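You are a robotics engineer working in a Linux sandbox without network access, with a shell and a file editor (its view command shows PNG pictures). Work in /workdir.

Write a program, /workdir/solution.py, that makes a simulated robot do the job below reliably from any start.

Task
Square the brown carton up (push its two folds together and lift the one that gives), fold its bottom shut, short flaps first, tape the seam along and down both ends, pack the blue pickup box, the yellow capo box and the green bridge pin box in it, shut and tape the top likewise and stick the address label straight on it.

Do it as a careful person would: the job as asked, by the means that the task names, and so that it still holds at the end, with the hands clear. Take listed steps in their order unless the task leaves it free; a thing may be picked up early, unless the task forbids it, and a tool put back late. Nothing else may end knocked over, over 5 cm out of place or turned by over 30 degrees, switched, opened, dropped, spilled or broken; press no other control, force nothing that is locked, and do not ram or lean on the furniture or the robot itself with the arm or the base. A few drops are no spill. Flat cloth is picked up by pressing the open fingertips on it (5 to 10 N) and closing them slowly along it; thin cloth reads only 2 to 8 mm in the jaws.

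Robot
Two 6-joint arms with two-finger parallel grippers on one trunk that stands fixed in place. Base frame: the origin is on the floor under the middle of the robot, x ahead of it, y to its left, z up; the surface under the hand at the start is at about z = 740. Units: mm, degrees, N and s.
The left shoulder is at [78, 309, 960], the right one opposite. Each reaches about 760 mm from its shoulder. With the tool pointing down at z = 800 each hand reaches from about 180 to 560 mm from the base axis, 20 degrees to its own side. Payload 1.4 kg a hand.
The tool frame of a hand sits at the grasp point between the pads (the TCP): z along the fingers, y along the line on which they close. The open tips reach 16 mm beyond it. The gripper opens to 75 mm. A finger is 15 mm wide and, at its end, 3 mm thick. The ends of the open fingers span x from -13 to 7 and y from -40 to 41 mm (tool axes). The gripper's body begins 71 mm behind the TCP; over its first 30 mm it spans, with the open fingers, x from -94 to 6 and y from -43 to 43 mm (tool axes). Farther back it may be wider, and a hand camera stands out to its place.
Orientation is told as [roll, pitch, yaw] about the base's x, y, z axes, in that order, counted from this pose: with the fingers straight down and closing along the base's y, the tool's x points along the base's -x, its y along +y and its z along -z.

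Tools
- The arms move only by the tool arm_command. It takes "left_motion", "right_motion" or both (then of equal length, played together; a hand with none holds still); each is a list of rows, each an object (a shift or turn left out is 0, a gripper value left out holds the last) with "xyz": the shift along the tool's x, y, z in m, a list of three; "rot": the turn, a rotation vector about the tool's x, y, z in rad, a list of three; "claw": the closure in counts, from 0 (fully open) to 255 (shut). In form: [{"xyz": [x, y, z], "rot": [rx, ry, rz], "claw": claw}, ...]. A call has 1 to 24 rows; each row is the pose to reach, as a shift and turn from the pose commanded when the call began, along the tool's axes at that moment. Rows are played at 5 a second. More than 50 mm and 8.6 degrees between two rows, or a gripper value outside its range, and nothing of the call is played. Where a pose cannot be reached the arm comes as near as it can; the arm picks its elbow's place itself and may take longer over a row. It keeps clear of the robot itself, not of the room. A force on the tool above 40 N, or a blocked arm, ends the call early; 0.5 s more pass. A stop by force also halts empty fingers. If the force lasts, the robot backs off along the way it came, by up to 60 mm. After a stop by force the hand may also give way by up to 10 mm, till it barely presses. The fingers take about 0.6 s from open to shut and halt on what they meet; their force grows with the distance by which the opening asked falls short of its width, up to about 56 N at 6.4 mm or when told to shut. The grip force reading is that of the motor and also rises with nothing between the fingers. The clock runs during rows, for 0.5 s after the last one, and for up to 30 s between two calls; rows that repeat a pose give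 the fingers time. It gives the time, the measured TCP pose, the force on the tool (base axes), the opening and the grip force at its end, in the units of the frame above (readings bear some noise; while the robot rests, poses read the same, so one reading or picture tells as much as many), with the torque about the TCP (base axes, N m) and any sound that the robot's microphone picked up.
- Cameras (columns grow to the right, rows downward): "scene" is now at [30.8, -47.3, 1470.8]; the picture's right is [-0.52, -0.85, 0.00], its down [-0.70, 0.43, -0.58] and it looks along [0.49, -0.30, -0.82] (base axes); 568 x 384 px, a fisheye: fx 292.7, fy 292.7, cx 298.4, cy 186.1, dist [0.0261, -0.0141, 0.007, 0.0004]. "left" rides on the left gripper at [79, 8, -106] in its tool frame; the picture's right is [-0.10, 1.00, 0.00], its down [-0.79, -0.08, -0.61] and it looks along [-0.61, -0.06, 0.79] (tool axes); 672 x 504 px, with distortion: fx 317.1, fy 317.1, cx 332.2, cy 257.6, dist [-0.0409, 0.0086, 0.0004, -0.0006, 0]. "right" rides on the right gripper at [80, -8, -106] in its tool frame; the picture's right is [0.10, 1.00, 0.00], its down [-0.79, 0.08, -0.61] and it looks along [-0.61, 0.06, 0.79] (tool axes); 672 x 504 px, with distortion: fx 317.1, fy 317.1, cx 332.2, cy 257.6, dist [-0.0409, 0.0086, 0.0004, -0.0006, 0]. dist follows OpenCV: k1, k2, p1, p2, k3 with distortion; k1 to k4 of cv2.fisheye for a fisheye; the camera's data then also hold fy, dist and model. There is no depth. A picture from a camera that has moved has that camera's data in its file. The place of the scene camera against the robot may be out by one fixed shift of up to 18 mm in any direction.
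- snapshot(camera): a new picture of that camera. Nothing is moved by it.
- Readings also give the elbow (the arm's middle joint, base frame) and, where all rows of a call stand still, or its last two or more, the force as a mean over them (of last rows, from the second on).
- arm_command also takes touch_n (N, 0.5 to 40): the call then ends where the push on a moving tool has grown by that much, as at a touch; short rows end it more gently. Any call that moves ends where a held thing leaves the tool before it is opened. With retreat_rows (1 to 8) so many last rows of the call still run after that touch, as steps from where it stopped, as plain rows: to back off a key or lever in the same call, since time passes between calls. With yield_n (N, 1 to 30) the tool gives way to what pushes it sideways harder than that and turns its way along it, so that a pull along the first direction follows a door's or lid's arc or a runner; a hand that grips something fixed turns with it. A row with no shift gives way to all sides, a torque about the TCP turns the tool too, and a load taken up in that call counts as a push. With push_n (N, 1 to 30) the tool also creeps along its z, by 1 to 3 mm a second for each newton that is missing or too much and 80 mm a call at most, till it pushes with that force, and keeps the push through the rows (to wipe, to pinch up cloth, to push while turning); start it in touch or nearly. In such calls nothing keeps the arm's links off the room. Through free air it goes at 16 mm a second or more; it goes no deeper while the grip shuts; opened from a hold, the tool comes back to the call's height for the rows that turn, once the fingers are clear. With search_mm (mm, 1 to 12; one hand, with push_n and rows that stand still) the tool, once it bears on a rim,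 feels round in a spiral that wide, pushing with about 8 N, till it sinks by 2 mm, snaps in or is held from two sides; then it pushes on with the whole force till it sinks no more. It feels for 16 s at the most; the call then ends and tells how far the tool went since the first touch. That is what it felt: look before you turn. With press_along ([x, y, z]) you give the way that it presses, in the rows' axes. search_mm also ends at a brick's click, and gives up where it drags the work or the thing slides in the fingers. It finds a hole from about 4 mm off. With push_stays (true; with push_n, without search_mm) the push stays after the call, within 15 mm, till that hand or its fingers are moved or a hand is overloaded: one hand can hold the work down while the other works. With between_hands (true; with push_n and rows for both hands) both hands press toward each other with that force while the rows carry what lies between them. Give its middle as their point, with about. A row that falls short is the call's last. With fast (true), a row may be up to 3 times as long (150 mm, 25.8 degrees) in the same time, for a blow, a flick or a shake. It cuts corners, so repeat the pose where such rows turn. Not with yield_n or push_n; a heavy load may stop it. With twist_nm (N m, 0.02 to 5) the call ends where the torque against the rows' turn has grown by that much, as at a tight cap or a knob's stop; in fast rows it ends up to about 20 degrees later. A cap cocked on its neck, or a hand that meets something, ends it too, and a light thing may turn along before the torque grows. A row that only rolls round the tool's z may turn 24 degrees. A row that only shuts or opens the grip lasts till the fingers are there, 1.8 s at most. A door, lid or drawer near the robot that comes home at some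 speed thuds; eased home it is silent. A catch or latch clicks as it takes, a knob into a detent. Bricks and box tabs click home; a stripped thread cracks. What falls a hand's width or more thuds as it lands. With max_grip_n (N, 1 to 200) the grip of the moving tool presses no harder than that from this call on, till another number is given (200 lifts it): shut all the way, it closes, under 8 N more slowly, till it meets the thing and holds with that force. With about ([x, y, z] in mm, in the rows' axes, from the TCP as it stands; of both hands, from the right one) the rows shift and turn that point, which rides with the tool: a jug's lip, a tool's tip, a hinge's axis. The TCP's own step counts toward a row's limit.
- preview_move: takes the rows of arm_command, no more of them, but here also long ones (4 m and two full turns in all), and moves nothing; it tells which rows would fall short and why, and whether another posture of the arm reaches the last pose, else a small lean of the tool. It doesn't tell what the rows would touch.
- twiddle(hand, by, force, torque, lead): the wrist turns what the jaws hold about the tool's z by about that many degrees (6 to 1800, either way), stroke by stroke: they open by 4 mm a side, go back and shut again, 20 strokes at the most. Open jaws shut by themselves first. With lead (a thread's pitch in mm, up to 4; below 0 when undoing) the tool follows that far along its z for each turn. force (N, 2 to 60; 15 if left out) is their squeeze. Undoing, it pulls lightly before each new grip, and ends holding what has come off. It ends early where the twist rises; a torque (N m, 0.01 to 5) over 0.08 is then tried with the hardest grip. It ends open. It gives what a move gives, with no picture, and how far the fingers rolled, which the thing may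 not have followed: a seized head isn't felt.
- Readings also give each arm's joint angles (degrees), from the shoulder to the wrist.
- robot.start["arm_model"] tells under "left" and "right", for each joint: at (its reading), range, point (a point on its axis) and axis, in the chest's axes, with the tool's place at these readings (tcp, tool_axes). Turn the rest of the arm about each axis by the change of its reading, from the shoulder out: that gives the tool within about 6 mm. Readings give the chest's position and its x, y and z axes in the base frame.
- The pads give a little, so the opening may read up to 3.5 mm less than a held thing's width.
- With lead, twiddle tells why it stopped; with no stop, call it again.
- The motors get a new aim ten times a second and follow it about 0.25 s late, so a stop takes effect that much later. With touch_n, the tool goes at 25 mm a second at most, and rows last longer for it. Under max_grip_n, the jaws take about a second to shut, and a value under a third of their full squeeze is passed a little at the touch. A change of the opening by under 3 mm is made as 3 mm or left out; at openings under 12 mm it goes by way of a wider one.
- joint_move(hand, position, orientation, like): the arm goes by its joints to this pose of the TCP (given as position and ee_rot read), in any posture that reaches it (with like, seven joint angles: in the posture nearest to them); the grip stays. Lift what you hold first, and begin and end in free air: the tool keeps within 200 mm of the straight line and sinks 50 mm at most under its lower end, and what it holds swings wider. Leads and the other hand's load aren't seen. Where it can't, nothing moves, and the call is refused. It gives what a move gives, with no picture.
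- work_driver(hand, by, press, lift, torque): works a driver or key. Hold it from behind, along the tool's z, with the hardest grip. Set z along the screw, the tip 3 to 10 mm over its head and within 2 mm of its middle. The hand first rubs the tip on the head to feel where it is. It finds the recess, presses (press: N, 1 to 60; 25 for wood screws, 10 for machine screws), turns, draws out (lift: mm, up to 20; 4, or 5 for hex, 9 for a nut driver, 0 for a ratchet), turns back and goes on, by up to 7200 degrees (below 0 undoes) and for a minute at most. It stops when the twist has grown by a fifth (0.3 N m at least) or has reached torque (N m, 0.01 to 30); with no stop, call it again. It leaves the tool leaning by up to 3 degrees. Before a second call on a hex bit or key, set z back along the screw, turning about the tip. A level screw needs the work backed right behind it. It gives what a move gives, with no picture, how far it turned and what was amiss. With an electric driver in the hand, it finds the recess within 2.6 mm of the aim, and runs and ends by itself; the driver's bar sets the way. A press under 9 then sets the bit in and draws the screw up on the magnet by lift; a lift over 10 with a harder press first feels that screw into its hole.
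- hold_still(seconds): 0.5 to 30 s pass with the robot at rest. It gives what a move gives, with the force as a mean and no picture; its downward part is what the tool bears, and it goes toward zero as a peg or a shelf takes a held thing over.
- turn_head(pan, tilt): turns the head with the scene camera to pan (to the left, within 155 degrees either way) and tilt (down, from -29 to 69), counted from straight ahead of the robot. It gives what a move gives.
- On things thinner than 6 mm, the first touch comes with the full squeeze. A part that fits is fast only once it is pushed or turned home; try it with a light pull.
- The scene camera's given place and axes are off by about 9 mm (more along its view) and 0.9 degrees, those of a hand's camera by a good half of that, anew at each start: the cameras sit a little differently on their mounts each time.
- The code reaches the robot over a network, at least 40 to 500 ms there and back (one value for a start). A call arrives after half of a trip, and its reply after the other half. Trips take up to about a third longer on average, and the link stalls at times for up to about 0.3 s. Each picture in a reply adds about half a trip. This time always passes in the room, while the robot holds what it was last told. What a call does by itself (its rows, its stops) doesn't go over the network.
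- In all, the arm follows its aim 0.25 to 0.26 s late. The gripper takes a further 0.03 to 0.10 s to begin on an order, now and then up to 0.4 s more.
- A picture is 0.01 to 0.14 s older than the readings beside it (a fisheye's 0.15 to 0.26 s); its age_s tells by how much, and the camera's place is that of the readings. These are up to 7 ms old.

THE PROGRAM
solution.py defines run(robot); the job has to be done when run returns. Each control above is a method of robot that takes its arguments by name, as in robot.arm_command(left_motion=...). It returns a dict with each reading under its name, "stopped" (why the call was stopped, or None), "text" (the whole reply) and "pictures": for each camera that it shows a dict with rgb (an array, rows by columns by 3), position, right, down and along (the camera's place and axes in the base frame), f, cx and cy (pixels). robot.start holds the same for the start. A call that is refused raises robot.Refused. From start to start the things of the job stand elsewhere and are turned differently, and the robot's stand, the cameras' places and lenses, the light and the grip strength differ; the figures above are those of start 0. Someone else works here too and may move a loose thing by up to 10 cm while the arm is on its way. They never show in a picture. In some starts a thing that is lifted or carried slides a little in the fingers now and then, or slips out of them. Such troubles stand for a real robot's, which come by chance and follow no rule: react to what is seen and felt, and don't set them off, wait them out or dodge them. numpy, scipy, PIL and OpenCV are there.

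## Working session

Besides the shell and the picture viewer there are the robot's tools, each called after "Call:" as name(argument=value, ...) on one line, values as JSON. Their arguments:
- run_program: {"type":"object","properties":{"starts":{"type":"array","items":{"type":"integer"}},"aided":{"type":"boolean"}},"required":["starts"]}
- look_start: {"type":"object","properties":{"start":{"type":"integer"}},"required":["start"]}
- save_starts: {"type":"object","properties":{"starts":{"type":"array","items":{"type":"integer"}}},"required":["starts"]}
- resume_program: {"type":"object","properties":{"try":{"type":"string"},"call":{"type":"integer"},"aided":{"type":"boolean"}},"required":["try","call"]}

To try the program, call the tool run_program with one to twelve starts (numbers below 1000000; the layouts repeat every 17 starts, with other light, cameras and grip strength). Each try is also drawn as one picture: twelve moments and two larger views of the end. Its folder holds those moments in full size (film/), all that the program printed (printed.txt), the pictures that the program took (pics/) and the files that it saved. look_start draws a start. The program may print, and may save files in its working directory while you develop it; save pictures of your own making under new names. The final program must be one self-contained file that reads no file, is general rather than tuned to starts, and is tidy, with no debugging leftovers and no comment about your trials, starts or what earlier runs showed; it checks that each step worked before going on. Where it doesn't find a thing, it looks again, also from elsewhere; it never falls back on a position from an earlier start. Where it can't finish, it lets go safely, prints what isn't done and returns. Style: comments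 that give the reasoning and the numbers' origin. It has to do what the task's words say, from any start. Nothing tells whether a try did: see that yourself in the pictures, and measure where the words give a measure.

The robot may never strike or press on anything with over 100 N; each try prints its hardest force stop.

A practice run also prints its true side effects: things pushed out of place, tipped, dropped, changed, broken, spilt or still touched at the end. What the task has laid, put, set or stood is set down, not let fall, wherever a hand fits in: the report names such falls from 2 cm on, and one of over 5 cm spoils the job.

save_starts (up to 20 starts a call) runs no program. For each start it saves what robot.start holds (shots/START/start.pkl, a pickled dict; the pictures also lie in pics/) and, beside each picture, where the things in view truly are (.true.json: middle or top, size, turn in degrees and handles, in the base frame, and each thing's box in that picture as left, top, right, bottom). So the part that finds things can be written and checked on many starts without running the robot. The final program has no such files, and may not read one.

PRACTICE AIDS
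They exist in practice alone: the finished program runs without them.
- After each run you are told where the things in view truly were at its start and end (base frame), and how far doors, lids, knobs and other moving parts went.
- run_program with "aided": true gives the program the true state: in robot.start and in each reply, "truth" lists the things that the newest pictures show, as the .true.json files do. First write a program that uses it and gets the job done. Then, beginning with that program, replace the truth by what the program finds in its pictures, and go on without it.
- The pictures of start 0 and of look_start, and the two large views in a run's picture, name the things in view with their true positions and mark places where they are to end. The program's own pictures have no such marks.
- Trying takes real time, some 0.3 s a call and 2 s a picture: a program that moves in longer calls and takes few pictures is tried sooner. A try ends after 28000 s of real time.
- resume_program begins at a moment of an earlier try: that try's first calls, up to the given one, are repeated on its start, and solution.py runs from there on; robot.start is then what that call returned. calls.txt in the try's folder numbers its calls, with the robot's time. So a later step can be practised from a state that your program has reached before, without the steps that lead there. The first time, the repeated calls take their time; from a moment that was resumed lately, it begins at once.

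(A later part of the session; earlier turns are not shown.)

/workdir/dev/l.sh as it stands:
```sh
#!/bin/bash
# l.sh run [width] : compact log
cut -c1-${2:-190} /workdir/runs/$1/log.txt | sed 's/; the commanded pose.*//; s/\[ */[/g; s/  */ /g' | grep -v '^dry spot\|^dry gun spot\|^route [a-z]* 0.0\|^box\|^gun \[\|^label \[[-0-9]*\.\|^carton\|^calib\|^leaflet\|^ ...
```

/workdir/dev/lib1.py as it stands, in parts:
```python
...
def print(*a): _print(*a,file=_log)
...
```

View /workdir/tmp/m.jpg

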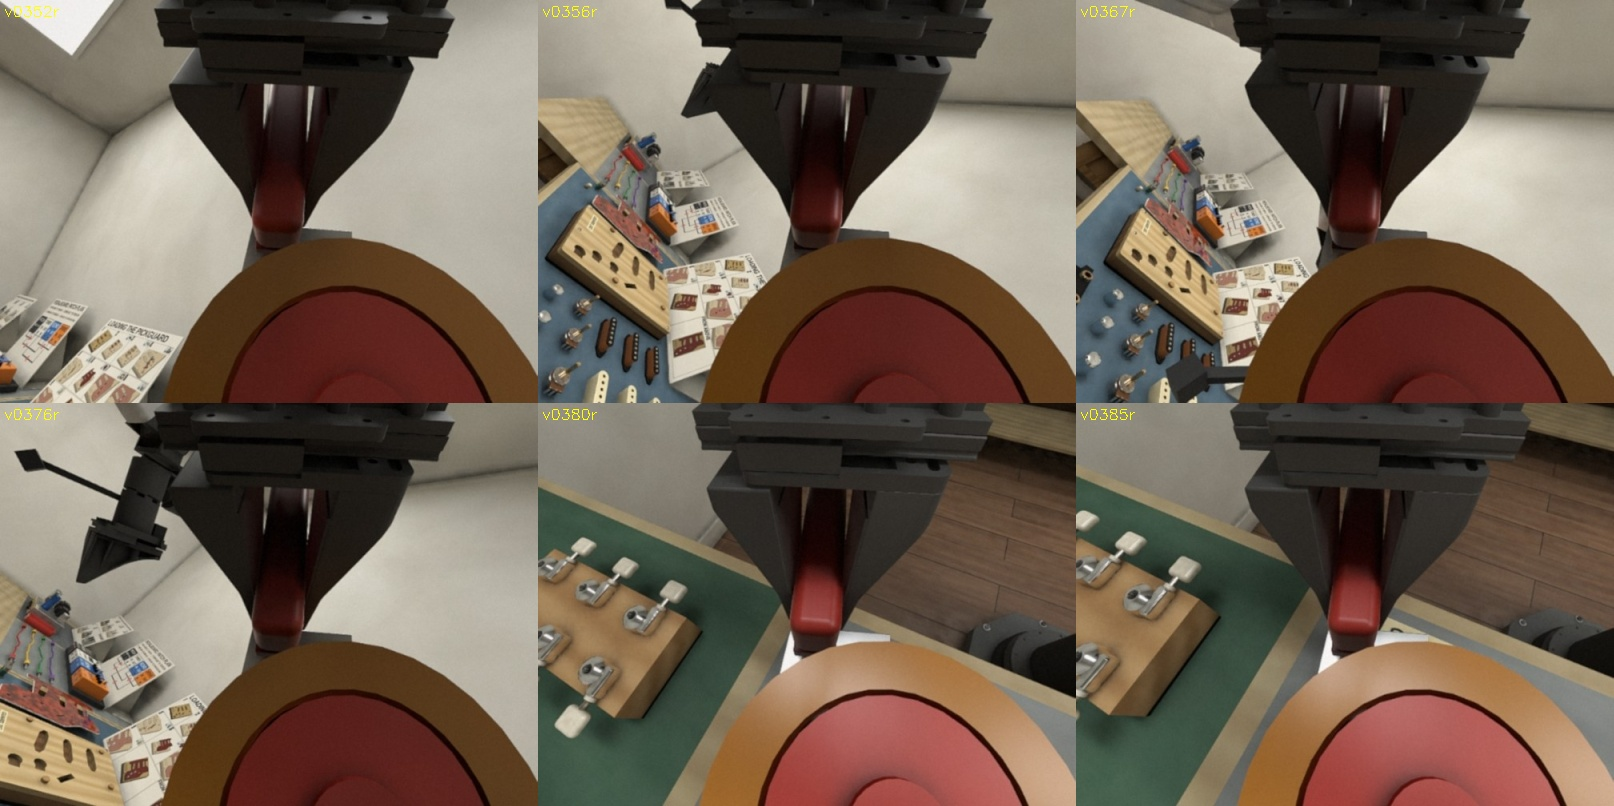

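```bash
cd /workdir && cat src/g_tape.py
```

```text
# ------------------------------------------------------------------ taping

# Places on a strip, in mm from the middle of the seam: just short of the carton's edge, just round it, and the end.
TOP = LONG / 2 + CARD - 10
WALL = TOP + 10 + np.pi / 2 * ROLLER + 12
FOOT = WALL - 12 + LEG
LAST_LEAN = 46      # of the gun on its way down; below 41 degrees the blade bears on the wall, and cuts


def shut(carton):
    return carton.bent({(side, carton.upper_end): 90 for side in Carton.SIDES})


def fingertips(carton, s, w, above, force, lean, heading, roll):
    """The left hand's pose with its fingertips on the shut face, s mm along the seam and w mm behind it."""
    way = carton.way
    toward, tip = -rot_z(heading) @ way, carton.middle + s * way + w * np.cross(way, Z) + (FACE + above) * Z
    return touching(tip, -Z, leaning(toward, lean, -toward) @ rot_z(roll)).pushing(-force * Z, tip)


def shifted_gun(gun, by, degrees):
    """The gun, shifted, and turned about its middle, as it lies flat there."""
    R = rot_z(yaw_of(gun.R) + degrees)
    return Pose((gun.p + by + (gun.R - R) @ GUN_MIDDLE) * [1, 1, 0] + (TABLE + 28) * Z, R)


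def propped(gun):
    return gun.R[2, 2] < cosd(5)


def gun_offset(gun, goal):
    return (goal.p - gun.p + (goal.R - gun.R) @ GUN_MIDDLE) * [1, 1, 0], wrap(yaw_of(goal.R) - yaw_of(gun.R))


def gun_apart(gun, goal):
    """How far the gun is from the goal, in mm; a degree counts as two."""
    shift, degrees = gun_offset(gun, goal)
    return max(np.linalg.norm(shift), 2 * abs(degrees))


def tape_shown(views, carton, others):
    """Which share of its right leg, of the seam and of its left leg shows tape; None for a part that is hidden.

    The tape has the hue of the bare card beside it, but twice its saturation; at 70 degrees from
    straight on, 1.25 times, and beyond that its sheen hides it.
    """
    shares = []
    for first, last in ((-WALL - 20, -WALL + 7), (-TOP, TOP + 1), (WALL - 6, WALL + 21)):
        roller, press = np.array([on_seam(carton, s) for s in np.arange(first, last, 5)]).transpose(1, 0, 2)
        spots = (roller + (ROLLER - 1) * press)[:, None] + np.array([-12, 0, 12, -50, 50])[:, None] * np.cross(carton.way, Z)
        shown, taped = np.zeros((2, len(spots)), bool)
        for view in views:
            seen, saturation = view.sees(spots, carton.blocks() + others), sample(view.colours[1].astype(np.float32), view.pixels(spots))
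            if seen[:, 3:].sum() > 3:
                taped |= seen[:, :3].all(1) & (saturation[:, :3].mean(1) > 1.14 * np.median(saturation[:, 3:][seen[:, 3:]]))
                shown |= taped | seen[:, :3].all(1) & (unit(spots.mean((0, 1)) - view.p) @ press[0] > cosd(68))
        shares.append(taped[shown].mean() if shown.sum() > 2 else None)
        DEV.note('      tape', shown.sum(), taped.sum())  #dev
    return shares


class Taper(Folder):
    """The steps with the tape gun."""

    def recheck_gun(self, views):
        gun = find_gun(views, self.carton.blocks(), self.gun)
        if not gun or np.linalg.norm(gun_offset(self.gun, gun)[0]) > 20:
            raise Trouble("the gun is not where it was")
        self.gun = gun
        DEV.watched(self, 'gun')  #dev

    def at_handle(self, gun, up=0.0):
        """The right hand's pose for taking the gun, with the camera toward its head: only so can the wrist stand it up."""
        return wielding(gun_in_tool(SLANT), gun.p + up * Z, gun.R)

    def gun_room(self, gun, farther=0):
        """The room that the arm's joints have for taking the gun, also if it lies so much farther off."""
        out = unit((gun.p + gun.R @ HANDLE - self.right.base) * [1, 1, 0])
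        return min(self.right.room(self.at_handle(gun, up).shifted(by * out)) for up in (0, 80) for by in {0, farther})

    def gun_roll(self):
        """A block round the roll, with one face toward the right arm."""
        middle = self.gun.p + self.gun.R @ ROLL
        return Block(middle, axes(Z, middle - self.right.base), [2 * ROLL_RADIUS, 2 * ROLL_RADIUS, 48])

    def gun_spot(self):
        """A place for the gun that is out of the carton's way, and at which the wrist can turn round to take it."""
        upright = self.carton.folded(90).placed(0, 0, 0, UPRIGHT)
        cartons = [self.carton, self.spot_for_long_flaps(upright, ["gun"]), self.spot_for_tape(upright, ["gun"])]
        near, spots = self.things(["gun"]) + [carton.wall(side) for carton in cartons for side in carton.SIDES], []
        if self.carton.square < 20:     # the right hand needs room to lean beside the flat carton's fold
            near.append(Block(self.carton.at(LONG / 2 + WIDE + 12), self.carton.R, [24, TALL, 60]))
        for start, dx, dy in itertools.product({self.gun, self.gun_home}, range(-180, 91, 30), range(-150, 61, 30)):
            turned = (shifted_gun(start, np.array([dx, dy, 0]), degrees) for degrees in range(0, 100, 3))
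            # The soft arm drags the gun up to a centimetre short of its goal.
            spots += itertools.islice((gun for gun in turned if (self.gun_room(gun) > 3 if gun_apart(gun, self.gun) < 1 else
                                                                 self.gun_room(gun, 12) > 8)), 1)

        def cost(gun):
            far = gun_apart(self.gun, gun)
            return (far / 300 + 0.3 * (far > 1) + max(0, 50 - room_between(gun_blocks(gun), near)) / 30 +
                    max(0, 10 - room_between(gun_blocks(gun), self.neighbours())) / 8 +
                    max(0, self.front + 75 - (gun.p + gun.R @ GUN_MIDDLE)[0]) / 10)
        if not spots:
            raise Unreachable("no way to take the gun")
        DEV.note('dry', 'gun spot', gun_offset(self.gun, min(spots, key=cost)), round(min(map(cost, spots)), 2))  #dev
        return min(spots, key=cost)

    def shift_gun(self, goal):
        """Moves the gun by its handle, as far toward the goal as the arm can follow. It is dragged where the way is free."""
        body, arm = self.body, self.right
        shape, things = self.shape(arm, 50), self.things(["gun"]) + self.carton.blocks()

        def way(end):
            shift, degrees = gun_offset(self.gun, end)
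            return [shifted_gun(self.gun, t * shift, t * degrees) for t in np.linspace(0, 1, 7)]

        def grasp(gun, up, along, flip, pitch, roll):
            R = gun.R @ rot_z(flip) @ rpy(roll, pitch, 0)
            return Pose(gun.p + gun.R @ [along, *HANDLE[1:]] + up * unit(Z - R[:, 2]), R)

        def stations(gun):
            around = Obstacles(things + self.neighbours()[2:] + gun_blocks(gun)[1:])
            return lambda how: [(grasp(gun, up, *how), around) for up in (0, 60)]

        grasps, here, options = [], stations(self.gun), []
        for how in itertools.product((-185, -205, -230, -260), (0, 180), range(-60, 61, 12), (0, 12, -12, 24, -24, 36, -36)):
            found = ease(shape, here(how), -0.5)
            if found > -0.5:
                astray = max(0, self.border - STATION - grasp(self.gun, 0, *how).p[1])      # among the neighbour's things
                grasps.append((max(0, 0.5 - found) + (-185 - how[0]) / 250 + abs(how[2]) / 200 + abs(how[3]) / 20 + astray / 40 +
                               0.4 * (self.failed_grasps.count(how[:2]) + self.failed_grasps.count(how[1:3])), how))
        shift, degrees = gun_offset(self.gun, goal)
        for shifted, turned in itertools.product((1, 0.75, 0.5, 0.25), (1, 0.7, 0.35, 0)):
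            end = shifted_gun(self.gun, shifted * shift, turned * degrees)
            rooms, there = [room_between(gun_blocks(gun), things) for gun in way(end)], stations(end)
            blocked = min(rooms) < min(rooms[0] - 3, 0)
            for cost, how in sorted(grasps)[:40] if rooms[-1] > min(rooms[0] - 3, 0) else ():
                carried = (blocked or propped(self.gun)) and how[0] == -185 and abs(how[3]) < 20      # held near its middle, it can be
                if carried or not blocked:
                    cost += gun_apart(end, goal) / 60 + blocked + 2 * (propped(self.gun) and not carried)
                    drag = [(grasp(gun, 0, *how), there(how)[0][1]) for gun in ([] if carried else way(end)[1:-1])]
                    options.append((cost, shape, there((*how[:3], 0) if carried else how) + drag, (end, carried, *how)))
        try:
            end, carried, *how = best_of(options, "move the gun")
        except Unreachable:
            shift = self.draw_in("gun", self.gun_roll, self.recheck_gun)
            self.gun = shifted_gun(self.gun, shift, 0)
            return
        self.failed_grasps += [tuple(how[:2]), tuple(how[1:3])]     # until it has come off
        self.approach(lambda: {arm: grasp(self.gun, 60, *how)}, {arm: 50}, self.recheck_gun)
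        take = grasp(self.gun, 0, *how)
        body.move({arm: take}, speed=50)
        self.seize(arm, "gun", 16, 38 if how[3] else 27, max_grip_n=14 if how[3] and not carried else 200)      # rolled jaws tip it up
        if carried:
            square = grasp(self.gun, 0, *how[:3], 0)
            self.hold_gun(Pose((self.gun.p - square.p) @ square.R, square.R.T @ self.gun.R))
            body.move({arm: [take, take.shifted(70 * Z)]}, speed=60)
            self.gun = end
            self.put_gun_down()
        else:
            body.move({arm: [grasp(gun, 0, *how).pushing(2 * Z) for gun in way(end)[1:]] + [grasp(end, 0, *how)]}, speed=50, spin=20)
            body.grip({arm: 50}, max_grip_n=200)
            body.move({arm: grasp(end, 60, *how)}, speed=80)
            self.gun = end
        self.failed_grasps = []

    def hold_gun(self, held):
        self.held, arm = held, self.right
        arm.load, arm.weight, arm.weight_at = gun_balls(held), GUN_WEIGHT, held.p + held.R @ GUN_MIDDLE

    def recheck_hold(self, strict=True):
        """Follows the gun as it slides in the jaws. Beyond 3 cm its roll leaves the picture, and it has to be taken anew."""
        held = find_gun_in_hand(self.body.look("right"), self.right.pose, self.held)
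        self.hold_gun(held or self.held)
        if strict and (not held or np.linalg.norm(held.p + held.R @ HANDLE) > 30):
            raise Trouble("the gun has slipped in the jaws")

    def take_gun(self):
        body, arm = self.body, self.right
        self.approach(lambda: {arm: self.at_handle(self.gun, 70)}, {arm: 60}, self.recheck_gun)
        body.move({arm: self.at_handle(self.gun)}, speed=50)
        body.settle(arm, within=2)
        self.seize(arm, "gun", 16, 27, max_grip_n=200)
        self.hold_gun(gun_in_tool(SLANT))
        DEV.in_hand(self, 'taken')  #dev
        body.move({arm: [self.at_handle(self.gun, up) for up in (0, 80)]}, speed=60)

    def ways_up(self, last):
        """Ways to stand the gun up, the most careful one first.

        It is turned round level before its handle rises, and kept low and over the station: should it
        slip, it then falls on its plate, and on nothing else.
        """
        arm, held, ways = self.right, self.held, []
        start, end = (Pose(pose.p + pose.R @ held.p, pose.R @ held.R) for pose in (arm.goal, last))
        yaw, heading = yaw_of(start.R), 180 + wrap(atan2d(end.R[1, 2], end.R[0, 2]) - 180)
        yaw, rise = heading - (heading - yaw + 60) % 360 + 60, turn_of(rot_z(-heading) @ end.R)
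        for late, *bulge in itertools.product((0.55, 0.35, 0.1), (0, -45, -90, -135), (60, 30, 0, -40), (0, 45, 100)):
            stops, harm = [], 1.5 * (0.55 - late) + bulge[2] / 150
            for t in np.arange(1, 8) / 8:
                level, up = rot_z(yaw + t * (heading - yaw)), max(0, t - late) / (1 - late)
                R = level @ turn(up * rise)
                roller = (1 - t) * (start.p + start.R @ GUN_MIDDLE) + t * (end.p + end.R @ GUN_MIDDLE) - R @ GUN_MIDDLE
                roller = np.r_[roller[:2], (1 - up) * start.p[2] + up * end.p[2]] + np.sqrt(4 * t * (1 - t)) * np.array(bulge)
                stops.append(wielding(held, roller, R))
                harm += (max(0, self.border - STATION - (roller + level @ [-295, 32, 0])[1]) / 300 +
                         max(0, self.front + 60 - (roller + level @ GUN_MIDDLE)[0]) / 100)
            if min(map(arm.room, stops)) > 4:
                ways.append((harm, stops))
        DEV.note('ways up', len(ways), np.round(sorted(w[0] for w in ways)[:1], 2))  #dev
        return [stops for _, stops in sorted(ways, key=lambda way: way[0])]

    def put_gun_down(self):
        body, arm = self.body, self.right
        self.recheck_hold(strict=False)
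        # If it has slid in the jaws, the wrist may not get it quite back to where it lay.
        slid = (self.held.p @ self.held.R + HANDLE)[0] * self.gun.R[:, 0]
        self.gun = max((self.gun.shifted(t * slid) for t in (0, 0.5, 1)),
                       key=lambda gun: min(2, *(arm.room(wielding(self.held, gun.p + up * Z, gun.R)) for up in (0, 70))))
        self.travel({arm: wielding(self.held, self.gun.p + 70 * Z, self.gun.R)}, exact=False)
        self.recheck_hold(strict=False)
        grasp = wielding(self.held, self.gun.p, self.gun.R)
        body.move({arm: grasp.shifted(40 * Z)}, speed=60)
        body.settle(arm, within=2)
        DEV.in_hand(self, 'back')  #dev
        body.move({arm: [grasp.shifted(8 * Z)]}, speed=50)
        body.move({arm: [grasp, grasp.pushing(-arm.weight * Z, grasp.p + grasp.R @ arm.weight_at)]}, speed=15)
        arm.load, arm.weight, self.held = None, 0.0, None
        body.move({arm: grasp})
        body.grip({arm: 55})
        body.move({arm: grasp.shifted(70 * Z)}, speed=80)

    def taping(self, carton, things):
        """The ease of the hardest part of a strip, and how the left hand steadies the carton for its last leg."""
        held, carton = gun_in_tool(SLANT), shut(carton)
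        gun, hand, free = Shape(self.right, 22, gun_balls(held)), Shape(self.left, 0), Obstacles(things)
        way = [rolling(carton, held, *step) for step in (
            (TOP, LAST_LEAN, 0), (WALL, LAST_LEAN, 6), (FOOT + 5, LAST_LEAN, 5), (FOOT + 5, 33, 5), (FOOT + 5, 44, 0, 8),
            (-FOOT, -5, 0, 50), (-FOOT, -5, 6), (-TOP, 0, 7), (TOP, 35, 7))]
        way = [pose.pushing(GUN_WEIGHT * Z, pose.p + pose.R @ (held.p + held.R @ GUN_MIDDLE)) for pose in way]
        own = ease(gun, [(pose, free) for pose in way], -1)
        if own <= -1:
            return own, None
        behind = Obstacles(things + carton.blocks(), (Shape(self.right, 22, gun_balls(held) + [0, 0, 0, 5]), *way[:3]))      # the gun sways
        found, how = easiest([(((how[0] - 50) / 90) ** 2 + how[1] / 200 + how[2] / 100 + abs(how[3] + 30) / 300 + abs(how[4]) / 600, hand,
                               [(fingertips(carton, *how[:2], above, force, *how[2:]), behind) for above, force in ((0, 13), (30, 0))], how)
                              for how in itertools.product((50, 85, 95), (45, 58, 66), (46, 54, 62, 75), (-40, -55, -70), (0, -45, -90, -135))])
        return min(own, found), how

    def spot_for_tape(self, carton, without=()):
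        def hardship(there):
            key = (*np.round(there.middle / [1, 1, 30]), round(yaw_of(there.R)))
            if key not in self.eases:
                self.eases[key] = self.taping(there, [self.leaflet])[0]
            return 1.5 * max(0, 0.8 - self.eases[key])
        return self.spot(carton, *FOR_TAPE, hardship, without)

    def hold_shut(self):
        """Presses both long flaps down with the left hand, a fingertip on each; the jaws close as they sink.

        The leaning hand would slide back along the seam; a seventh of the force, pushed along it, stops that.
        """
        body, arm = self.body, self.left

        def straddle(above, force, lean):
            return fingertips(self.carton, 60, 0, above, force, lean, 0, 0).pushing(-force / 7 * self.carton.way)

        shape, free = self.shape(arm, 40), self.around(shut(self.carton))
        beside = self.around(shut(self.carton), other=(self.shape(self.right), rolling(self.carton, self.held, -10, 0, 7)))
        lean = best_of([(lean / 100, shape, [(straddle(70, 0, lean), free), (straddle(0, 14, lean), beside)], lean)
                        for lean in (34, 38, 42, 46, 52, 60)], "hold the flaps shut", -1.5)
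        self.approach(lambda: {arm: straddle(75, 0, lean)}, {arm: OPEN})
        for above, force, width in ((42, 0, OPEN), (25, 5, 62), (13, 8, 44), (3, 12, 28), (0, 14, 18)):
            body.move({arm: straddle(above, force, lean)}, speed=30, widths={arm: width})
        DEV.watched(self, 'shut', arm)  #dev
        if abs(arm.pose.p[2] - arm.goal.p[2]) > 18:
            raise Trouble("the long flaps don't go down together")
        self.expected, self.carton = self.carton, shut(self.carton)

    def lay_strip(self, brace):
        """Lays one strip: up the right end, along the seam and down the left end.

        The tape sticks under 4 N or more. On an edge that push would throw the soft arm off its way,
        so the roller goes round the edges just clear of them. Tells for each part if the tape was heard to come off the roll.
        """
        body, left, right = self.body, self.left, self.right
        aside, marks = Pose([330, 380, 1080], rpy(0, -30, 10)), [len(body.heard)]

        def gun(*step):
            return rolling(self.carton, self.held, *step)

        def roll(*steps, speed=30):
            """Goes through (s, lean, force, gap) steps; the left hand bears a third of the push against an end."""
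            paths = {right: right.line([gun(*step) for step in steps], speed)}
            against = [hold.pushing(-row.force * [1, 1, 0] / 3) for row in paths[right]]
            if hold.force.any() and any(np.linalg.norm(pose.force - left.goal.force) > 0.9 for pose in against):
                paths[left] = against
            body.play(paths)
            DEV.rolled(self, steps[-1])  #dev

        def beyond(s):
            """How far the roller is from where it should be."""
            return right.pose.p + right.pose.R @ self.held.p - on_seam(self.carton, s)[0]

        def feel(s, lean):
            """Rests the roller on a face, too lightly to stick, and so learns where that face is."""
            self.recheck_hold()
            body.settle(right)
            for _ in range(5):
                roll((s, lean, 0), (s, lean, 2), speed=15)
                press = on_seam(self.carton, s)[1]
                farther = beyond(s) @ press
                self.carton = self.carton.moved(self.carton.middle + farther * press, self.carton.R)
                if abs(farther) < 3:
                    return
            raise Trouble("the roller does not find the carton")

        def round_edge(first, last):
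            """Goes from one (s, lean, gap) to the other."""
            roll((*first[:2], 0, 0), *[(s, lean, 0, gap) for s, lean, gap in np.linspace(first, last, 5)])

        def let_go():
            body.move({left: [Pose(left.pose.p, left.goal.R), Pose(left.pose.p + 45 * unit(Z - left.goal.R[:, 2]), left.goal.R)]}, speed=60)

        self.travel({right: gun(-FOOT, -5, 0, 50)}, exact=False, preferred=self.ways_up(gun(-FOOT, -5, 0, 50)))
        self.recheck_hold()
        DEV.in_hand(self, 'upright')  #dev
        self.hold_shut()
        hold = left.goal
        body.move({right: gun(-FOOT, -5, 0, 10)}, speed=60)
        feel(-FOOT, -5)
        roll((-FOOT, -5, 6), (-WALL, -5, 6))
        round_edge((-WALL, -5, 6), (-TOP, 0, 12))     # at this end the flaps may gape a little
        marks.append(len(body.heard))
        feel(-TOP, 0)
        roll((-TOP, 0, 7), (-10, 0, 7))
        # Half of the strip holds the flaps. The left hand makes room, and comes back behind the gun.
        let_go()
        self.travel({left: aside}, {left: 0}, exact=False)
        hold = left.goal
        self.recheck_hold()
        roll((TOP, 35, 7))
        marks.append(len(body.heard))
        roll((TOP, 35, 2), (TOP, LAST_LEAN, 0, 5))
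        feel(TOP, LAST_LEAN)
        self.travel({left: fingertips(self.carton, *brace[:2], 30, 0, *brace[2:])})
        body.move({left: [fingertips(self.carton, *brace[:2], 0, force, *brace[2:]) for force in (0, 14)]}, speed=25)
        hold = left.goal
        round_edge((TOP, LAST_LEAN, 6), (WALL + 3, LAST_LEAN, 6))
        for _ in range(3):
            if beyond(WALL + 3)[2] > 4.5:       # it rests on the edge: the carton has crept along with it
                self.carton = self.carton.moved(self.carton.middle + 6 * self.carton.way, self.carton.R)
                roll((WALL - 6, LAST_LEAN, 0, 6), (WALL + 3, LAST_LEAN, 0, 6))
        feel(WALL + 3, LAST_LEAN)
        roll((WALL + 3, LAST_LEAN, 5), (FOOT + 5, LAST_LEAN, 5))
        roll((FOOT + 5, 33, 5))
        roll((FOOT + 5, 44, 0), (FOOT + 5, 44, 0, 8))
        let_go()
        self.travel({left: aside}, exact=False)
        body.move({right: gun(FOOT, 30, 0, 35).shifted(90 * Z)}, speed=80)
        self.expected = None
        return ["rip" in body.heard[first:last] for first, last in zip(marks, [*marks[1:], None])]

    def tape(self):
        found, brace = self.taping(self.carton, self.things(["gun"]))
        DEV.note('choose brace', round(found, 2), brace)  #dev
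        if found < -1:
            raise Unreachable("no way to tape the carton")
        self.take_gun()
        heard = self.lay_strip(brace)
        self.put_gun_down()
        views, carton = self.watch(), self.carton
        end = carton.middle - LONG / 2 * carton.way
        views += self.look_from(self.right, [end - far * carton.way + [back, 0, up] for far, back, up in
                                             ((230, -40, 150), (200, -100, 160), (180, -160, 170), (160, -200, 200))], end)
        shares = [sound if share is None else share for share, sound in zip(tape_shown(views, shut(carton), self.things()), heard)]
        DEV.note('tape', np.round(shares, 2).tolist(), heard, collections.Counter(self.body.heard))  #dev
        if min(shares) > 0.7 and min(carton.flaps[side, carton.upper_end] for side in ("front", "back")) > 58:     # a loose one is at 45
            self.taped.add(carton.upper_end)
            self.carton = shut(carton)
```

```bash
cd /workdir && cat > tmp/lastleg.py <<'EOF'
import glob,re,sys
rows=[]
for f in sorted(glob.glob('runs/1[01][0-9]_start*/log.txt')):
    if int(f[5:8])<104: continue
    br=None; which=None; yaw=None
    for l in open(f):
        if l.startswith('==') and 'tape the' in l and 'place' not in l: which=l.split('tape the ')[1].split()[0]
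        if 'choose brace' in l: br=l.split('choose brace')[1].strip()
        if ' close ' in l: pos=re.search(r'close (\[.*?\] y-?\d+)',l).group(1)
        m=re.search(r'roll \[187 46 5\] err (\[.*?\]).* L (\[.*?\])',l)
        if m: e1=m.group(1)
        m=re.search(r'roll \[187 33 5\] err (\[.*?\]).* L (\[.*?\])',l)
        if m: rows.append((br.split('(')[1],which,f.split('/')[1],br.split('(')[0],pos,e1,m.group(1)))
for r in sorted(rows): print(*r)
EOF
python3 tmp/lastleg.py
```

```text
50, 45, 54, -40, -45) bottom 112_start82 1.0  [426 -215 869] y-50 [-1 3 7] [-5 4 9]
50, 58, 54, -40, -45) bottom 117_start123 1.0  [429 -198 867] y-51 [-2 3 6] [0 6 8]
50, 58, 54, -40, -45) top 105_start56 1.0  [418 -219 794] y-58 [-1 2 3] [1 3 6]
50, 58, 54, -40, -45) top 105_start64 1.0  [418 -219 795] y-58 [-1 1 5] [0 4 6]
50, 58, 54, -40, -45) top 106_start48 1.0  [425 -220 793] y-57 [-1 1 4] [1 3 6]
50, 58, 54, -40, -45) top 107_start66 1.0  [417 -224 795] y-57 [0 0 3] [0 3 5]
50, 58, 54, -40, -45) top 107_start81 1.0  [423 -219 795] y-58 [-1 3 3] [1 3 6]
50, 58, 62, -40, -45) bottom 118_start146 1.0  [476 -173 868] y-48 [-3 3 7] [-6 4 10]
50, 58, 62, -40, -45) top 104_start38 1.0  [427 -218 792] y-57 [-1 1 4] [0 4 5]
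50, 58, 62, -40, -45) top 105_start54 1.0  [418 -223 794] y-59 [-1 2 4] [0 4 7]
50, 58, 62, -40, -45) top 117_start113 1.0  [421 -219 795] y-58 [-2 2 4] [0 4 7]
50, 58, 62, -40, -45) top 117_start117 1.0  [420 -216 795] y-58 [0 2 4] [1 3 6]
50, 66, 54, -40, -90) bottom 107_start55 1.0  [421 -226 866] y-59 [-1 2 -2] [-1 0 -3]
50, 66, 54, -40, -90) top 107_start55 1.0  [422 -205 793] y-58 [-1 1 4] [1 3 6]
50, 66, 54, -40, -90) top 112_start89 1.0  [421 -201 793] y-58 [-1 0 3] [0 2 5]
50, 66, 62, -40, -135) bottom 117_start118 1.0  [421 -221 868] y-59 [-4 -1 4] [-3 3 7]
50, 66, 62, -40, -45) bottom 104_start38 0.97  [422 -222 866] y-58 [-2 1 5] [-5 0 5]
50, 66, 62, -40, -45) top 117_start118 1.0  [419 -220 795] y-59 [-1 -2 -1] [1 3 2]
50, 66, 62, -40, -45) top 118_start136 1.0  [415 -225 794] y-59 [-2 0 4] [0 2 4]
50, 66, 62, -40, -45) top 118_start142 1.0  [423 -221 796] y-58 [-1 1 4] [0 3 6]
50, 66, 62, -40, -90) bottom 117_start113 0.93  [422 -224 869] y-59 [-2 3 6] [0 6 8]
50, 66, 75, -55, 0) top 118_start140 1.0  [427 -202 793] y-57 [-1 2 5] [0 5 6]
85, 45, 54, -40, -45) top 112_start82 1.0  [419 -221 794] y-58 [-1 2 4] [0 4 5]
85, 58, 46, -40, -45) top 107_start63 1.0  [417 -224 794] y-59 [-1 0 3] [0 1 4]
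85, 58, 46, -40, -45) top 107_start69 1.0  [421 -220 793] y-58 [0 0 4] [1 3 6]
85, 58, 54, -40, -45) bottom 105_start56 1.0  [426 -220 868] y-58 [-2 1 5] [-10 -1 6]
85, 58, 54, -40, -45) bottom 107_start81 1.0  [422 -223 869] y-59 [-7 -3 4] [-6 0 4]
85, 58, 54, -40, -45) bottom 112_start92 1.0  [485 -175 870] y-49 [-2 5 12] [-10 3 12]
85, 58, 54, -40, -45) top 104_start36 1.0  [415 -224 794] y-60 [-1 1 1] [1 2 4]
85, 58, 54, -40, -90) bottom 104_start35 1.0  [411 -233 866] y-61 [-1 1 4] [-6 -1 4]
85, 58, 54, -40, -90) bottom 105_start51 1.0  [423 -219 868] y-58 [-3 2 3] [-5 0 5]
85, 58, 54, -40, -90) bottom 105_start54 1.0  [420 -220 867] y-59 [-1 2 5] [-5 2 6]
85, 58, 54, -40, -90) bottom 106_start49 1.0  [423 -220 869] y-59 [-7 0 7] [-6 3 8]
85, 58, 54, -40, -90) bottom 106_start50 1.0  [423 -224 868] y-59 [-6 -3 5] [-6 1 7]
85, 58, 54, -40, -90) bottom 106_start52 1.0  [411 -236 867] y-61 [-1 0 4] [-4 3 6]
85, 58, 54, -40, -90) bottom 106_start62 1.0  [423 -221 868] y-59 [-2 2 7] [-5 0 4]
85, 58, 54, -40, -90) bottom 107_start68 1.0  [424 -220 868] y-59 [-2 0 4] [-5 1 6]
85, 58, 54, -40, -90) bottom 107_start69 1.0  [406 -233 866] y-61 [-1 0 3] [-5 0 6]
85, 58, 54, -40, -90) bottom 112_start84 1.0  [425 -221 869] y-58 [0 1 6] [0 6 8]
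85, 58, 54, -40, -90) bottom 112_start85 1.0  [424 -224 868] y-59 [-2 0 5] [-1 3 7]
85, 58, 54, -40, -90) top 104_start44 1.0  [478 -179 793] y-54 [-2 3 6] [-1 6 7]
85, 58, 54, -40, -90) top 112_start109 1.0  [477 -180 794] y-55 [-1 3 5] [0 5 7]
85, 58, 54, -40, -90) top 112_start92 1.0  [481 -178 796] y-54 [-1 5 7] [1 7 9]
85, 58, 54, -40, -90) top 112_start95 1.0  [478 -177 793] y-54 [-3 -1 3] [-2 3 6]
85, 58, 62, -40, -90) bottom 104_start44 0.95  [482 -178 867] y-54 [-2 1 6] [-1 3 8]
85, 58, 62, -40, -90) bottom 118_start144 0.96  [396 -253 868] y-64 [-1 2 6] [0 5 8]
85, 58, 75, -55, 0) bottom 118_start137 1.0  [408 -236 867] y-61 [-1 0 6] [-4 1 7]
85, 66, 46, -40, -45) top 104_start35 1.0  [412 -229 793] y-59 [-1 0 4] [0 4 5]
85, 66, 46, -40, -45) top 104_start46 1.0  [421 -222 794] y-59 [-2 2 4] [0 3 6]
85, 66, 46, -40, -45) top 105_start51 1.0  [418 -221 795] y-59 [-2 0 3] [0 3 4]
85, 66, 46, -40, -45) top 105_start57 1.0  [422 -220 795] y-58 [-1 1 3] [0 3 5]
85, 66, 46, -40, -45) top 106_start49 1.0  [418 -221 795] y-59 [-1 0 1] [0 3 4]
85, 66, 46, -40, -45) top 106_start50 1.0  [416 -224 794] y-59 [0 1 4] [1 3 7]
85, 66, 46, -40, -45) top 106_start52 1.0  [410 -235 793] y-60 [-1 2 5] [0 3 7]
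85, 66, 46, -40, -45) top 106_start53 1.0  [426 -215 795] y-58 [-1 0 2] [0 1 6]
85, 66, 46, -40, -45) top 106_start62 1.0  [419 -222 794] y-59 [-1 1 3] [0 3 6]
85, 66, 46, -40, -45) top 107_start68 1.0  [423 -220 794] y-58 [-2 0 4] [0 2 6]
85, 66, 46, -40, -45) top 112_start85 1.0  [416 -221 794] y-59 [-1 1 2] [0 3 4]
85, 66, 54, -40, -45) bottom 104_start46 1.0  [426 -224 867] y-58 [-10 -3 7] [-8 -1 6]
85, 66, 54, -40, -45) bottom 104_start47 1.0  [422 -221 868] y-58 [-6 -1 5] [-5 3 7]
85, 66, 54, -40, -45) bottom 105_start64 1.0  [418 -221 868] y-59 [-14 -7 4] [-28 -13 3]
85, 66, 54, -40, -45) bottom 106_start48 1.0  [423 -221 868] y-59 [-17 -8 3] [-17 -8 2]
85, 66, 54, -40, -45) bottom 107_start63 1.0  [424 -223 867] y-58 [-10 -4 5] [-8 -1 5]
85, 66, 54, -40, -45) bottom 107_start66 0.98  [423 -222 869] y-59 [-14 -6 5] [-12 -4 4]
85, 66, 54, -40, -45) bottom 112_start82 1.0  [423 -224 869] y-59 [-15 -8 4] [-16 -7 3]
85, 66, 54, -40, -45) top 105_start58 1.0  [483 -177 795] y-54 [-1 1 7] [0 4 7]
85, 66, 54, -40, -45) top 105_start61 1.0  [470 -184 794] y-55 [-2 2 6] [0 4 5]
85, 66, 54, -40, -45) top 118_start137 1.0  [410 -233 794] y-60 [-1 0 2] [0 1 3]
85, 66, 54, -40, -90) bottom 105_start57 1.0  [416 -219 869] y-60 [-8 -1 3] [-6 2 4]
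85, 66, 54, -40, -90) bottom 106_start53 1.0  [419 -221 869] y-60 [-7 -2 6] [-6 1 6]
85, 66, 54, -40, -90) bottom 112_start89 1.0  [432 -185 866] y-58 [-6 -1 7] [-5 1 7]
85, 66, 54, -40, -90) bottom 117_start117 1.0  [419 -220 869] y-59 [-9 -6 5] [-8 -1 4]
85, 66, 54, -40, -90) bottom 117_start125 1.0  [423 -223 869] y-59 [-6 -1 6] [-5 2 6]
85, 66, 54, -40, -90) bottom 118_start136 1.0  [420 -220 867] y-59 [-3 0 4] [-3 1 6]
85, 66, 54, -40, -90) top 117_start123 1.0  [422 -190 793] y-58 [-1 3 6] [0 3 6]
85, 66, 54, -40, -90) top 117_start129 1.0  [466 -182 794] y-55 [-2 3 7] [0 7 5]
85, 66, 54, -40, -90) top 118_start146 1.0  [465 -183 794] y-55 [-2 3 6] [0 4 7]
85, 66, 62, -40, -135) bottom 117_start129 0.94  [483 -180 868] y-55 [-9 0 6] [-7 2 7]
85, 66, 62, -40, -45) bottom 104_start36 1.0  [425 -223 868] y-59 [-6 -2 4] [-5 1 6]
85, 66, 62, -40, -45) bottom 118_start142 1.0  [421 -221 869] y-59 [-1 1 5] [-11 -2 8]
85, 66, 62, -40, -45) top 107_start75 1.0  [477 -182 795] y-55 [-1 4 6] [0 6 7]
85, 66, 62, -40, -45) top 117_start126 1.0  [475 -182 797] y-56 [-1 3 6] [0 5 6]
85, 66, 62, -40, -90) bottom 105_start58 0.96  [480 -181 869] y-55 [-2 3 7] [-8 1 8]
85, 66, 62, -40, -90) bottom 105_start61 0.9  [484 -183 868] y-55 [-3 2 7] [-6 0 4]
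85, 66, 62, -40, -90) bottom 107_start78 0.96  [470 -186 868] y-55 [-5 3 10] [-4 6 10]
85, 66, 62, -40, -90) bottom 112_start109 0.96  [479 -179 869] y-55 [-2 4 10] [-4 5 10]
85, 66, 62, -40, -90) bottom 112_start95 0.96  [479 -174 867] y-54 [-2 2 8] [0 2 4]
85, 66, 75, -40, -45) bottom 104_start41 0.76  [495 -179 869] y-55 [-2 3 8] [-26 -13 4]
85, 66, 75, -40, -45) bottom 105_start60 0.76  [374 -288 868] y-71 [-8 -3 5] [-7 -1 5]
85, 66, 75, -40, -45) bottom 106_start59 0.76  [384 -268 868] y-68 [-6 -2 4] [-4 0 4]
85, 66, 75, -40, -45) bottom 106_start77 0.76  [375 -290 868] y-71 [-8 -3 4] [-6 1 5]
85, 66, 75, -40, -45) bottom 107_start75 0.76  [479 -168 869] y-55 [-17 -7 6] [-16 -5 5]
85, 66, 75, -40, -45) top 104_start43 0.28  [372 -319 795] y-75 [-2 0 3] [0 2 4]
85, 66, 75, -40, -45) top 106_start59 0.76  [399 -249 794] y-67 [0 -1 2] [0 2 4]
85, 66, 75, -40, -45) top 106_start77 0.76  [372 -260 794] y-71 [-2 0 4] [0 0 2]
85, 66, 75, -40, -90) bottom 104_start43 0.49  [369 -285 868] y-73 [-8 -1 7] [-7 -1 5]
85, 66, 75, -40, -90) bottom 112_start92 -0.31  [467 -175 869] y-59 [-28 -27 -25] [-30 -40 -37]
95, 58, 54, -40, -90) top 118_start144 0.98  [408 -233 794] y-64 [0 0 4] [1 2 4]
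95, 66, 54, -40, -90) bottom 118_start140 1.0  [405 -190 867] y-60 [-10 -3 6] [-9 -1 6]
95, 66, 75, -40, -135) bottom 117_start123 1.0  [404 -196 867] y-65 [-15 -7 -5] [-16 -12 -7]
95, 66, 75, -40, -135) bottom 117_start126 0.93  [467 -187 870] y-59 [-7 -1 5] [-6 1 5]
95, 66, 75, -40, -135) bottom 118_start145 0.46  [357 -307 869] y-77 [-36 -15 9] [-28 -22 -18]
95, 66, 75, -40, -45) bottom 118_start143 1.0  [477 -179 869] y-56 [-38 -21 4] [-45 -23 3]
```

```bash
cd /workdir && dev/l.sh 118_start145 170 | sed -n '/fold the front bottom/,$p' | head -90
```

```text
== 257 fold the front bottom flap #1 (474 s)
 260 close [375 -250 868] y-88 r270 sq87 RB90 BB41 BT-5 LB89 | err [1 -1 2] [0 0 0] sq-0 TRUE BT1
 267 rolled l err [1 1 3] F [0 -1 -8]
 279 watch [360 -306 867] y-75 r270 sq88 FB41 RB88 BB42 BT-5 LB87 | err [2 -1 1] [0 0 0] sq0 TRUE BT1
== 279 tape the bottom #1 (510 s)
 283 gun gun err [-3 -3 5]
seize gun 22.0 54.3
 297 in hand taken centre [4 0 -5] handle [5 1 -5] tilt 0 0 w 22.0
ways up 52 [0.2]
 held [0.9 -0.9 1.3 0.3] 0.86
 303 in hand upright centre [5 -2 -3] handle [5 -1 -2] tilt 90 90 w 22.0
 306 close [358 -304 869] y-75 r270 sq87 FB43 RB86 BB42 BT-5 LB87 | err [0 2 3] [0 0 0] sq-0 
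 314 shut l err [-3 1 -3] F [1 -2 -10]
 held [-0. -0.3 0.1 0. ] 0.86
 317 roll [-182 -5 2] err [0 1 1] w 22.0 L [-3 1 -3] 0
 318 roll [-144 -5 6] err [44 -9 -4] w 22.0 L [-2 -2 -4] 0
 319 roll [-104 0 0 12] err [1 -1 0] w 22.0 L [-2 -1 -4] 0
 held [-0.1 -0.1 -0.4 -0.3] 0.88
 321 roll [-104 0 2] err [4 -3 -4] w 22.0 L [-2 -2 -3] 0
 322 roll [-104 0 2] err [6 -5 -5] w 22.0 L [-2 -2 -3] 0
 323 roll [-104 0 2] err [6 -5 -5] w 22.0 L [-2 -2 -3] 0
 324 roll [-104 0 2] err [7 -5 -7] w 22.0 L [-1 -1 -3] 0
 325 roll [-104 0 2] err [6 -4 -9] w 22.0 L [-1 -1 -3] 0
325 TROUBLE the roller does not find the carton
 held [0.2 -0.1 -0.2 -0.2] 0.86
 held [-0.2 0. 1. 0.8] 0.82
 338 in hand back centre [4 3 -6] handle [4 3 -7] tilt 1 0 w 22.0
 354 watch [362 -196 867] y-76 r270 sq88 FB53 RB97 BB51 BT-5 LB89 | err [2 1 1] [0 0 0] sq0 TRUE RB90 BT1
== 354 place the carton to tape the bottom #1 (607 s)
 359 close [361 -197 868] y-76 r270 sq88 FB53 RB93 BB50 BT-5 LB90 | err [0 0 2] [0 0 0] sq0 TRUE BT1
 373 watch [360 -309 867] y-73 r270 sq92 FB52 RB88 BB51 BT-5 LB88 | err [2 1 1] [0 0 0] sq0 
== 373 tape the bottom #2 (631 s)
 377 gun gun err [-4 -3 5]
seize gun 22.0 54.0
 390 in hand taken centre [4 1 -4] handle [5 1 -4] tilt 0 0 w 22.0
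ways up 50 [0.2]
 held [1.1 -1. 1.1 -0.3] 0.88
 396 in hand upright centre [5 -2 -2] handle [6 -1 -1] tilt 91 90 w 22.0
 399 close [358 -306 870] y-73 r270 sq93 FB51 RB86 BB51 BT-5 LB89 | err [0 3 4] [0 0 0] sq0 TRUE BT1
 410 shut l err [-2 -2 -4] F [0 0 -8]
 held [0. -0.3 0.6 0.4] 0.85
 413 roll [-182 -5 2] err [-1 0 1] w 22.0 L [-2 -2 -4] 0
 414 roll [-144 -5 6] err [41 -8 -3] w 22.0 L [-1 -4 -4] 1
 415 roll [-104 0 0 12] err [1 0 0] w 22.0 L [-1 -3 -5] 1
 held [0.1 -0.1 -0.2 -0.1] 0.84
 417 roll [-104 0 2] err [6 -4 -6] w 22.0 L [-1 -3 -5] 1
 418 roll [-104 0 2] err [5 -3 -4] w 22.0 L [-1 -3 -5] 1
 419 roll [-104 0 2] err [5 -2 -4] w 22.0 L [-1 -3 -5] 1
 420 roll [-104 0 2] err [5 -4 -5] w 22.0 L [-1 -3 -5] 1
 421 roll [-104 0 2] err [5 -3 -8] w 22.0 L [-1 -3 -4] 1
421 TROUBLE the roller does not find the carton
427 TEXT ['heard: snap']
 held [0.2 -0.1 -0.6 -0.6] 0.85
 held [-0.3 -0.1 1.6 1.3] 0.78
 434 in hand back centre [4 3 -6] handle [5 2 -7] tilt 1 1 w 22.0
 450 watch [364 -176 868] y-70 r270 sq89 FB53 RB89 BB50 BT-5 LB89 | err [1 0 2] [0 0 0] sq0 
== 450 place the carton to tape the bottom #2 (729 s)
 455 close [364 -175 866] y-70 r270 sq88 FB53 RB89 BB50 BT-5 LB87 | err [1 0 0] [0 0 0] sq-1 TRUE BT1
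 467 watch [360 -308 867] y-76 r270 sq88 FB51 RB79 BB51 BT-5 LB89 | err [2 0 1] [0 0 0] sq0 TRUE RB90 BT1
== 467 tape the bottom #3 (755 s)
 471 gun gun err [-4 -4 5]
seize gun 22.0 54.2
 480 in hand taken centre [5 1 -5] handle [6 1 -4] tilt 0 0 w 22.0
ways up 52 [0.2]
 held [-0.1 -1. 0.8 0.8] 0.88
 486 in hand upright centre [6 -2 -2] handle [6 0 -2] tilt 91 90 w 22.0
 489 close [357 -307 869] y-77 r270 sq86 FB51 RB86 BB50 BT-5 LB88 | err [-1 2 3] [0 0 0] sq-1 
 500 shut l err [-2 -1 -3] F [0 1 -9]
 held [0. -0.3 -0.1 -0.1] 0.89
 506 roll [-182 -5 2] err [-1 1 0] w 22.0 L [-2 -1 -3] 2
 507 roll [-144 -5 6] err [43 -8 -3] w 21.8 L [-2 -1 -3] 3
 508 roll [-104 0 0 12] err [2 -1 -1] w 22.0 L [-2 -1 -4] 3
 held [0.2 -0.1 -0.1 -0.1] 0.89
 512 roll [-104 0 2] err [3 -5 -4] w 22.0 L [-2 -1 -4] 3
 513 roll [-104 0 2] err [3 -4 -4] w 22.0 L [-2 -1 -4] 3
 514 roll [-104 0 2] err [2 -4 -2] w 21.8 L [-2 -1 -4] 3
 515 roll [-10 0 7] err [-26 -22 -27] w 21.8 L [-2 -1 -4] 3
 held [-0. -0.2 -0.5 -0.5] 0.86
 520 roll [104 35 7] err [-2 -17 -30] w 21.8 L [-2 -1 -1] 3
 521 roll [104 46 0 5] err [-1 1 -2] w 21.8 L [-3 -1 -1] 3
 held [-0.1 0.1 0.9 0.8] 0.88
 526 roll [104 46 2] err [-1 -3 -3] w 21.8 L [-3 -1 -1] 3
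 534 roll [147 46 0 6] err [-10 -1 13] w 21.8 L [5 -3 17] 3
 535 roll [147 46 0 6] err [-14 -3 14] w 21.8 L [4 -3 16] 3
 536 roll [147 46 0 6] err [-18 -5 15] w 21.8 L [4 -3 16] 3
 537 roll [147 46 0 6] err [-21 -6 17] w 21.8 L [4 -3 16] 3
 held [0. -0. -0.1 -0.1] 0.87
 544 roll [147 46 2] err [-13 -5 8] w 22.3 L [3 -3 14] 3
 545 roll [147 46 2] err [-7 -3 2] w 22.3 L [2 -3 13] 3
 546 roll [147 46 2] err [-2 -2 -1] w 22.3 L [3 -3 13] 3
```

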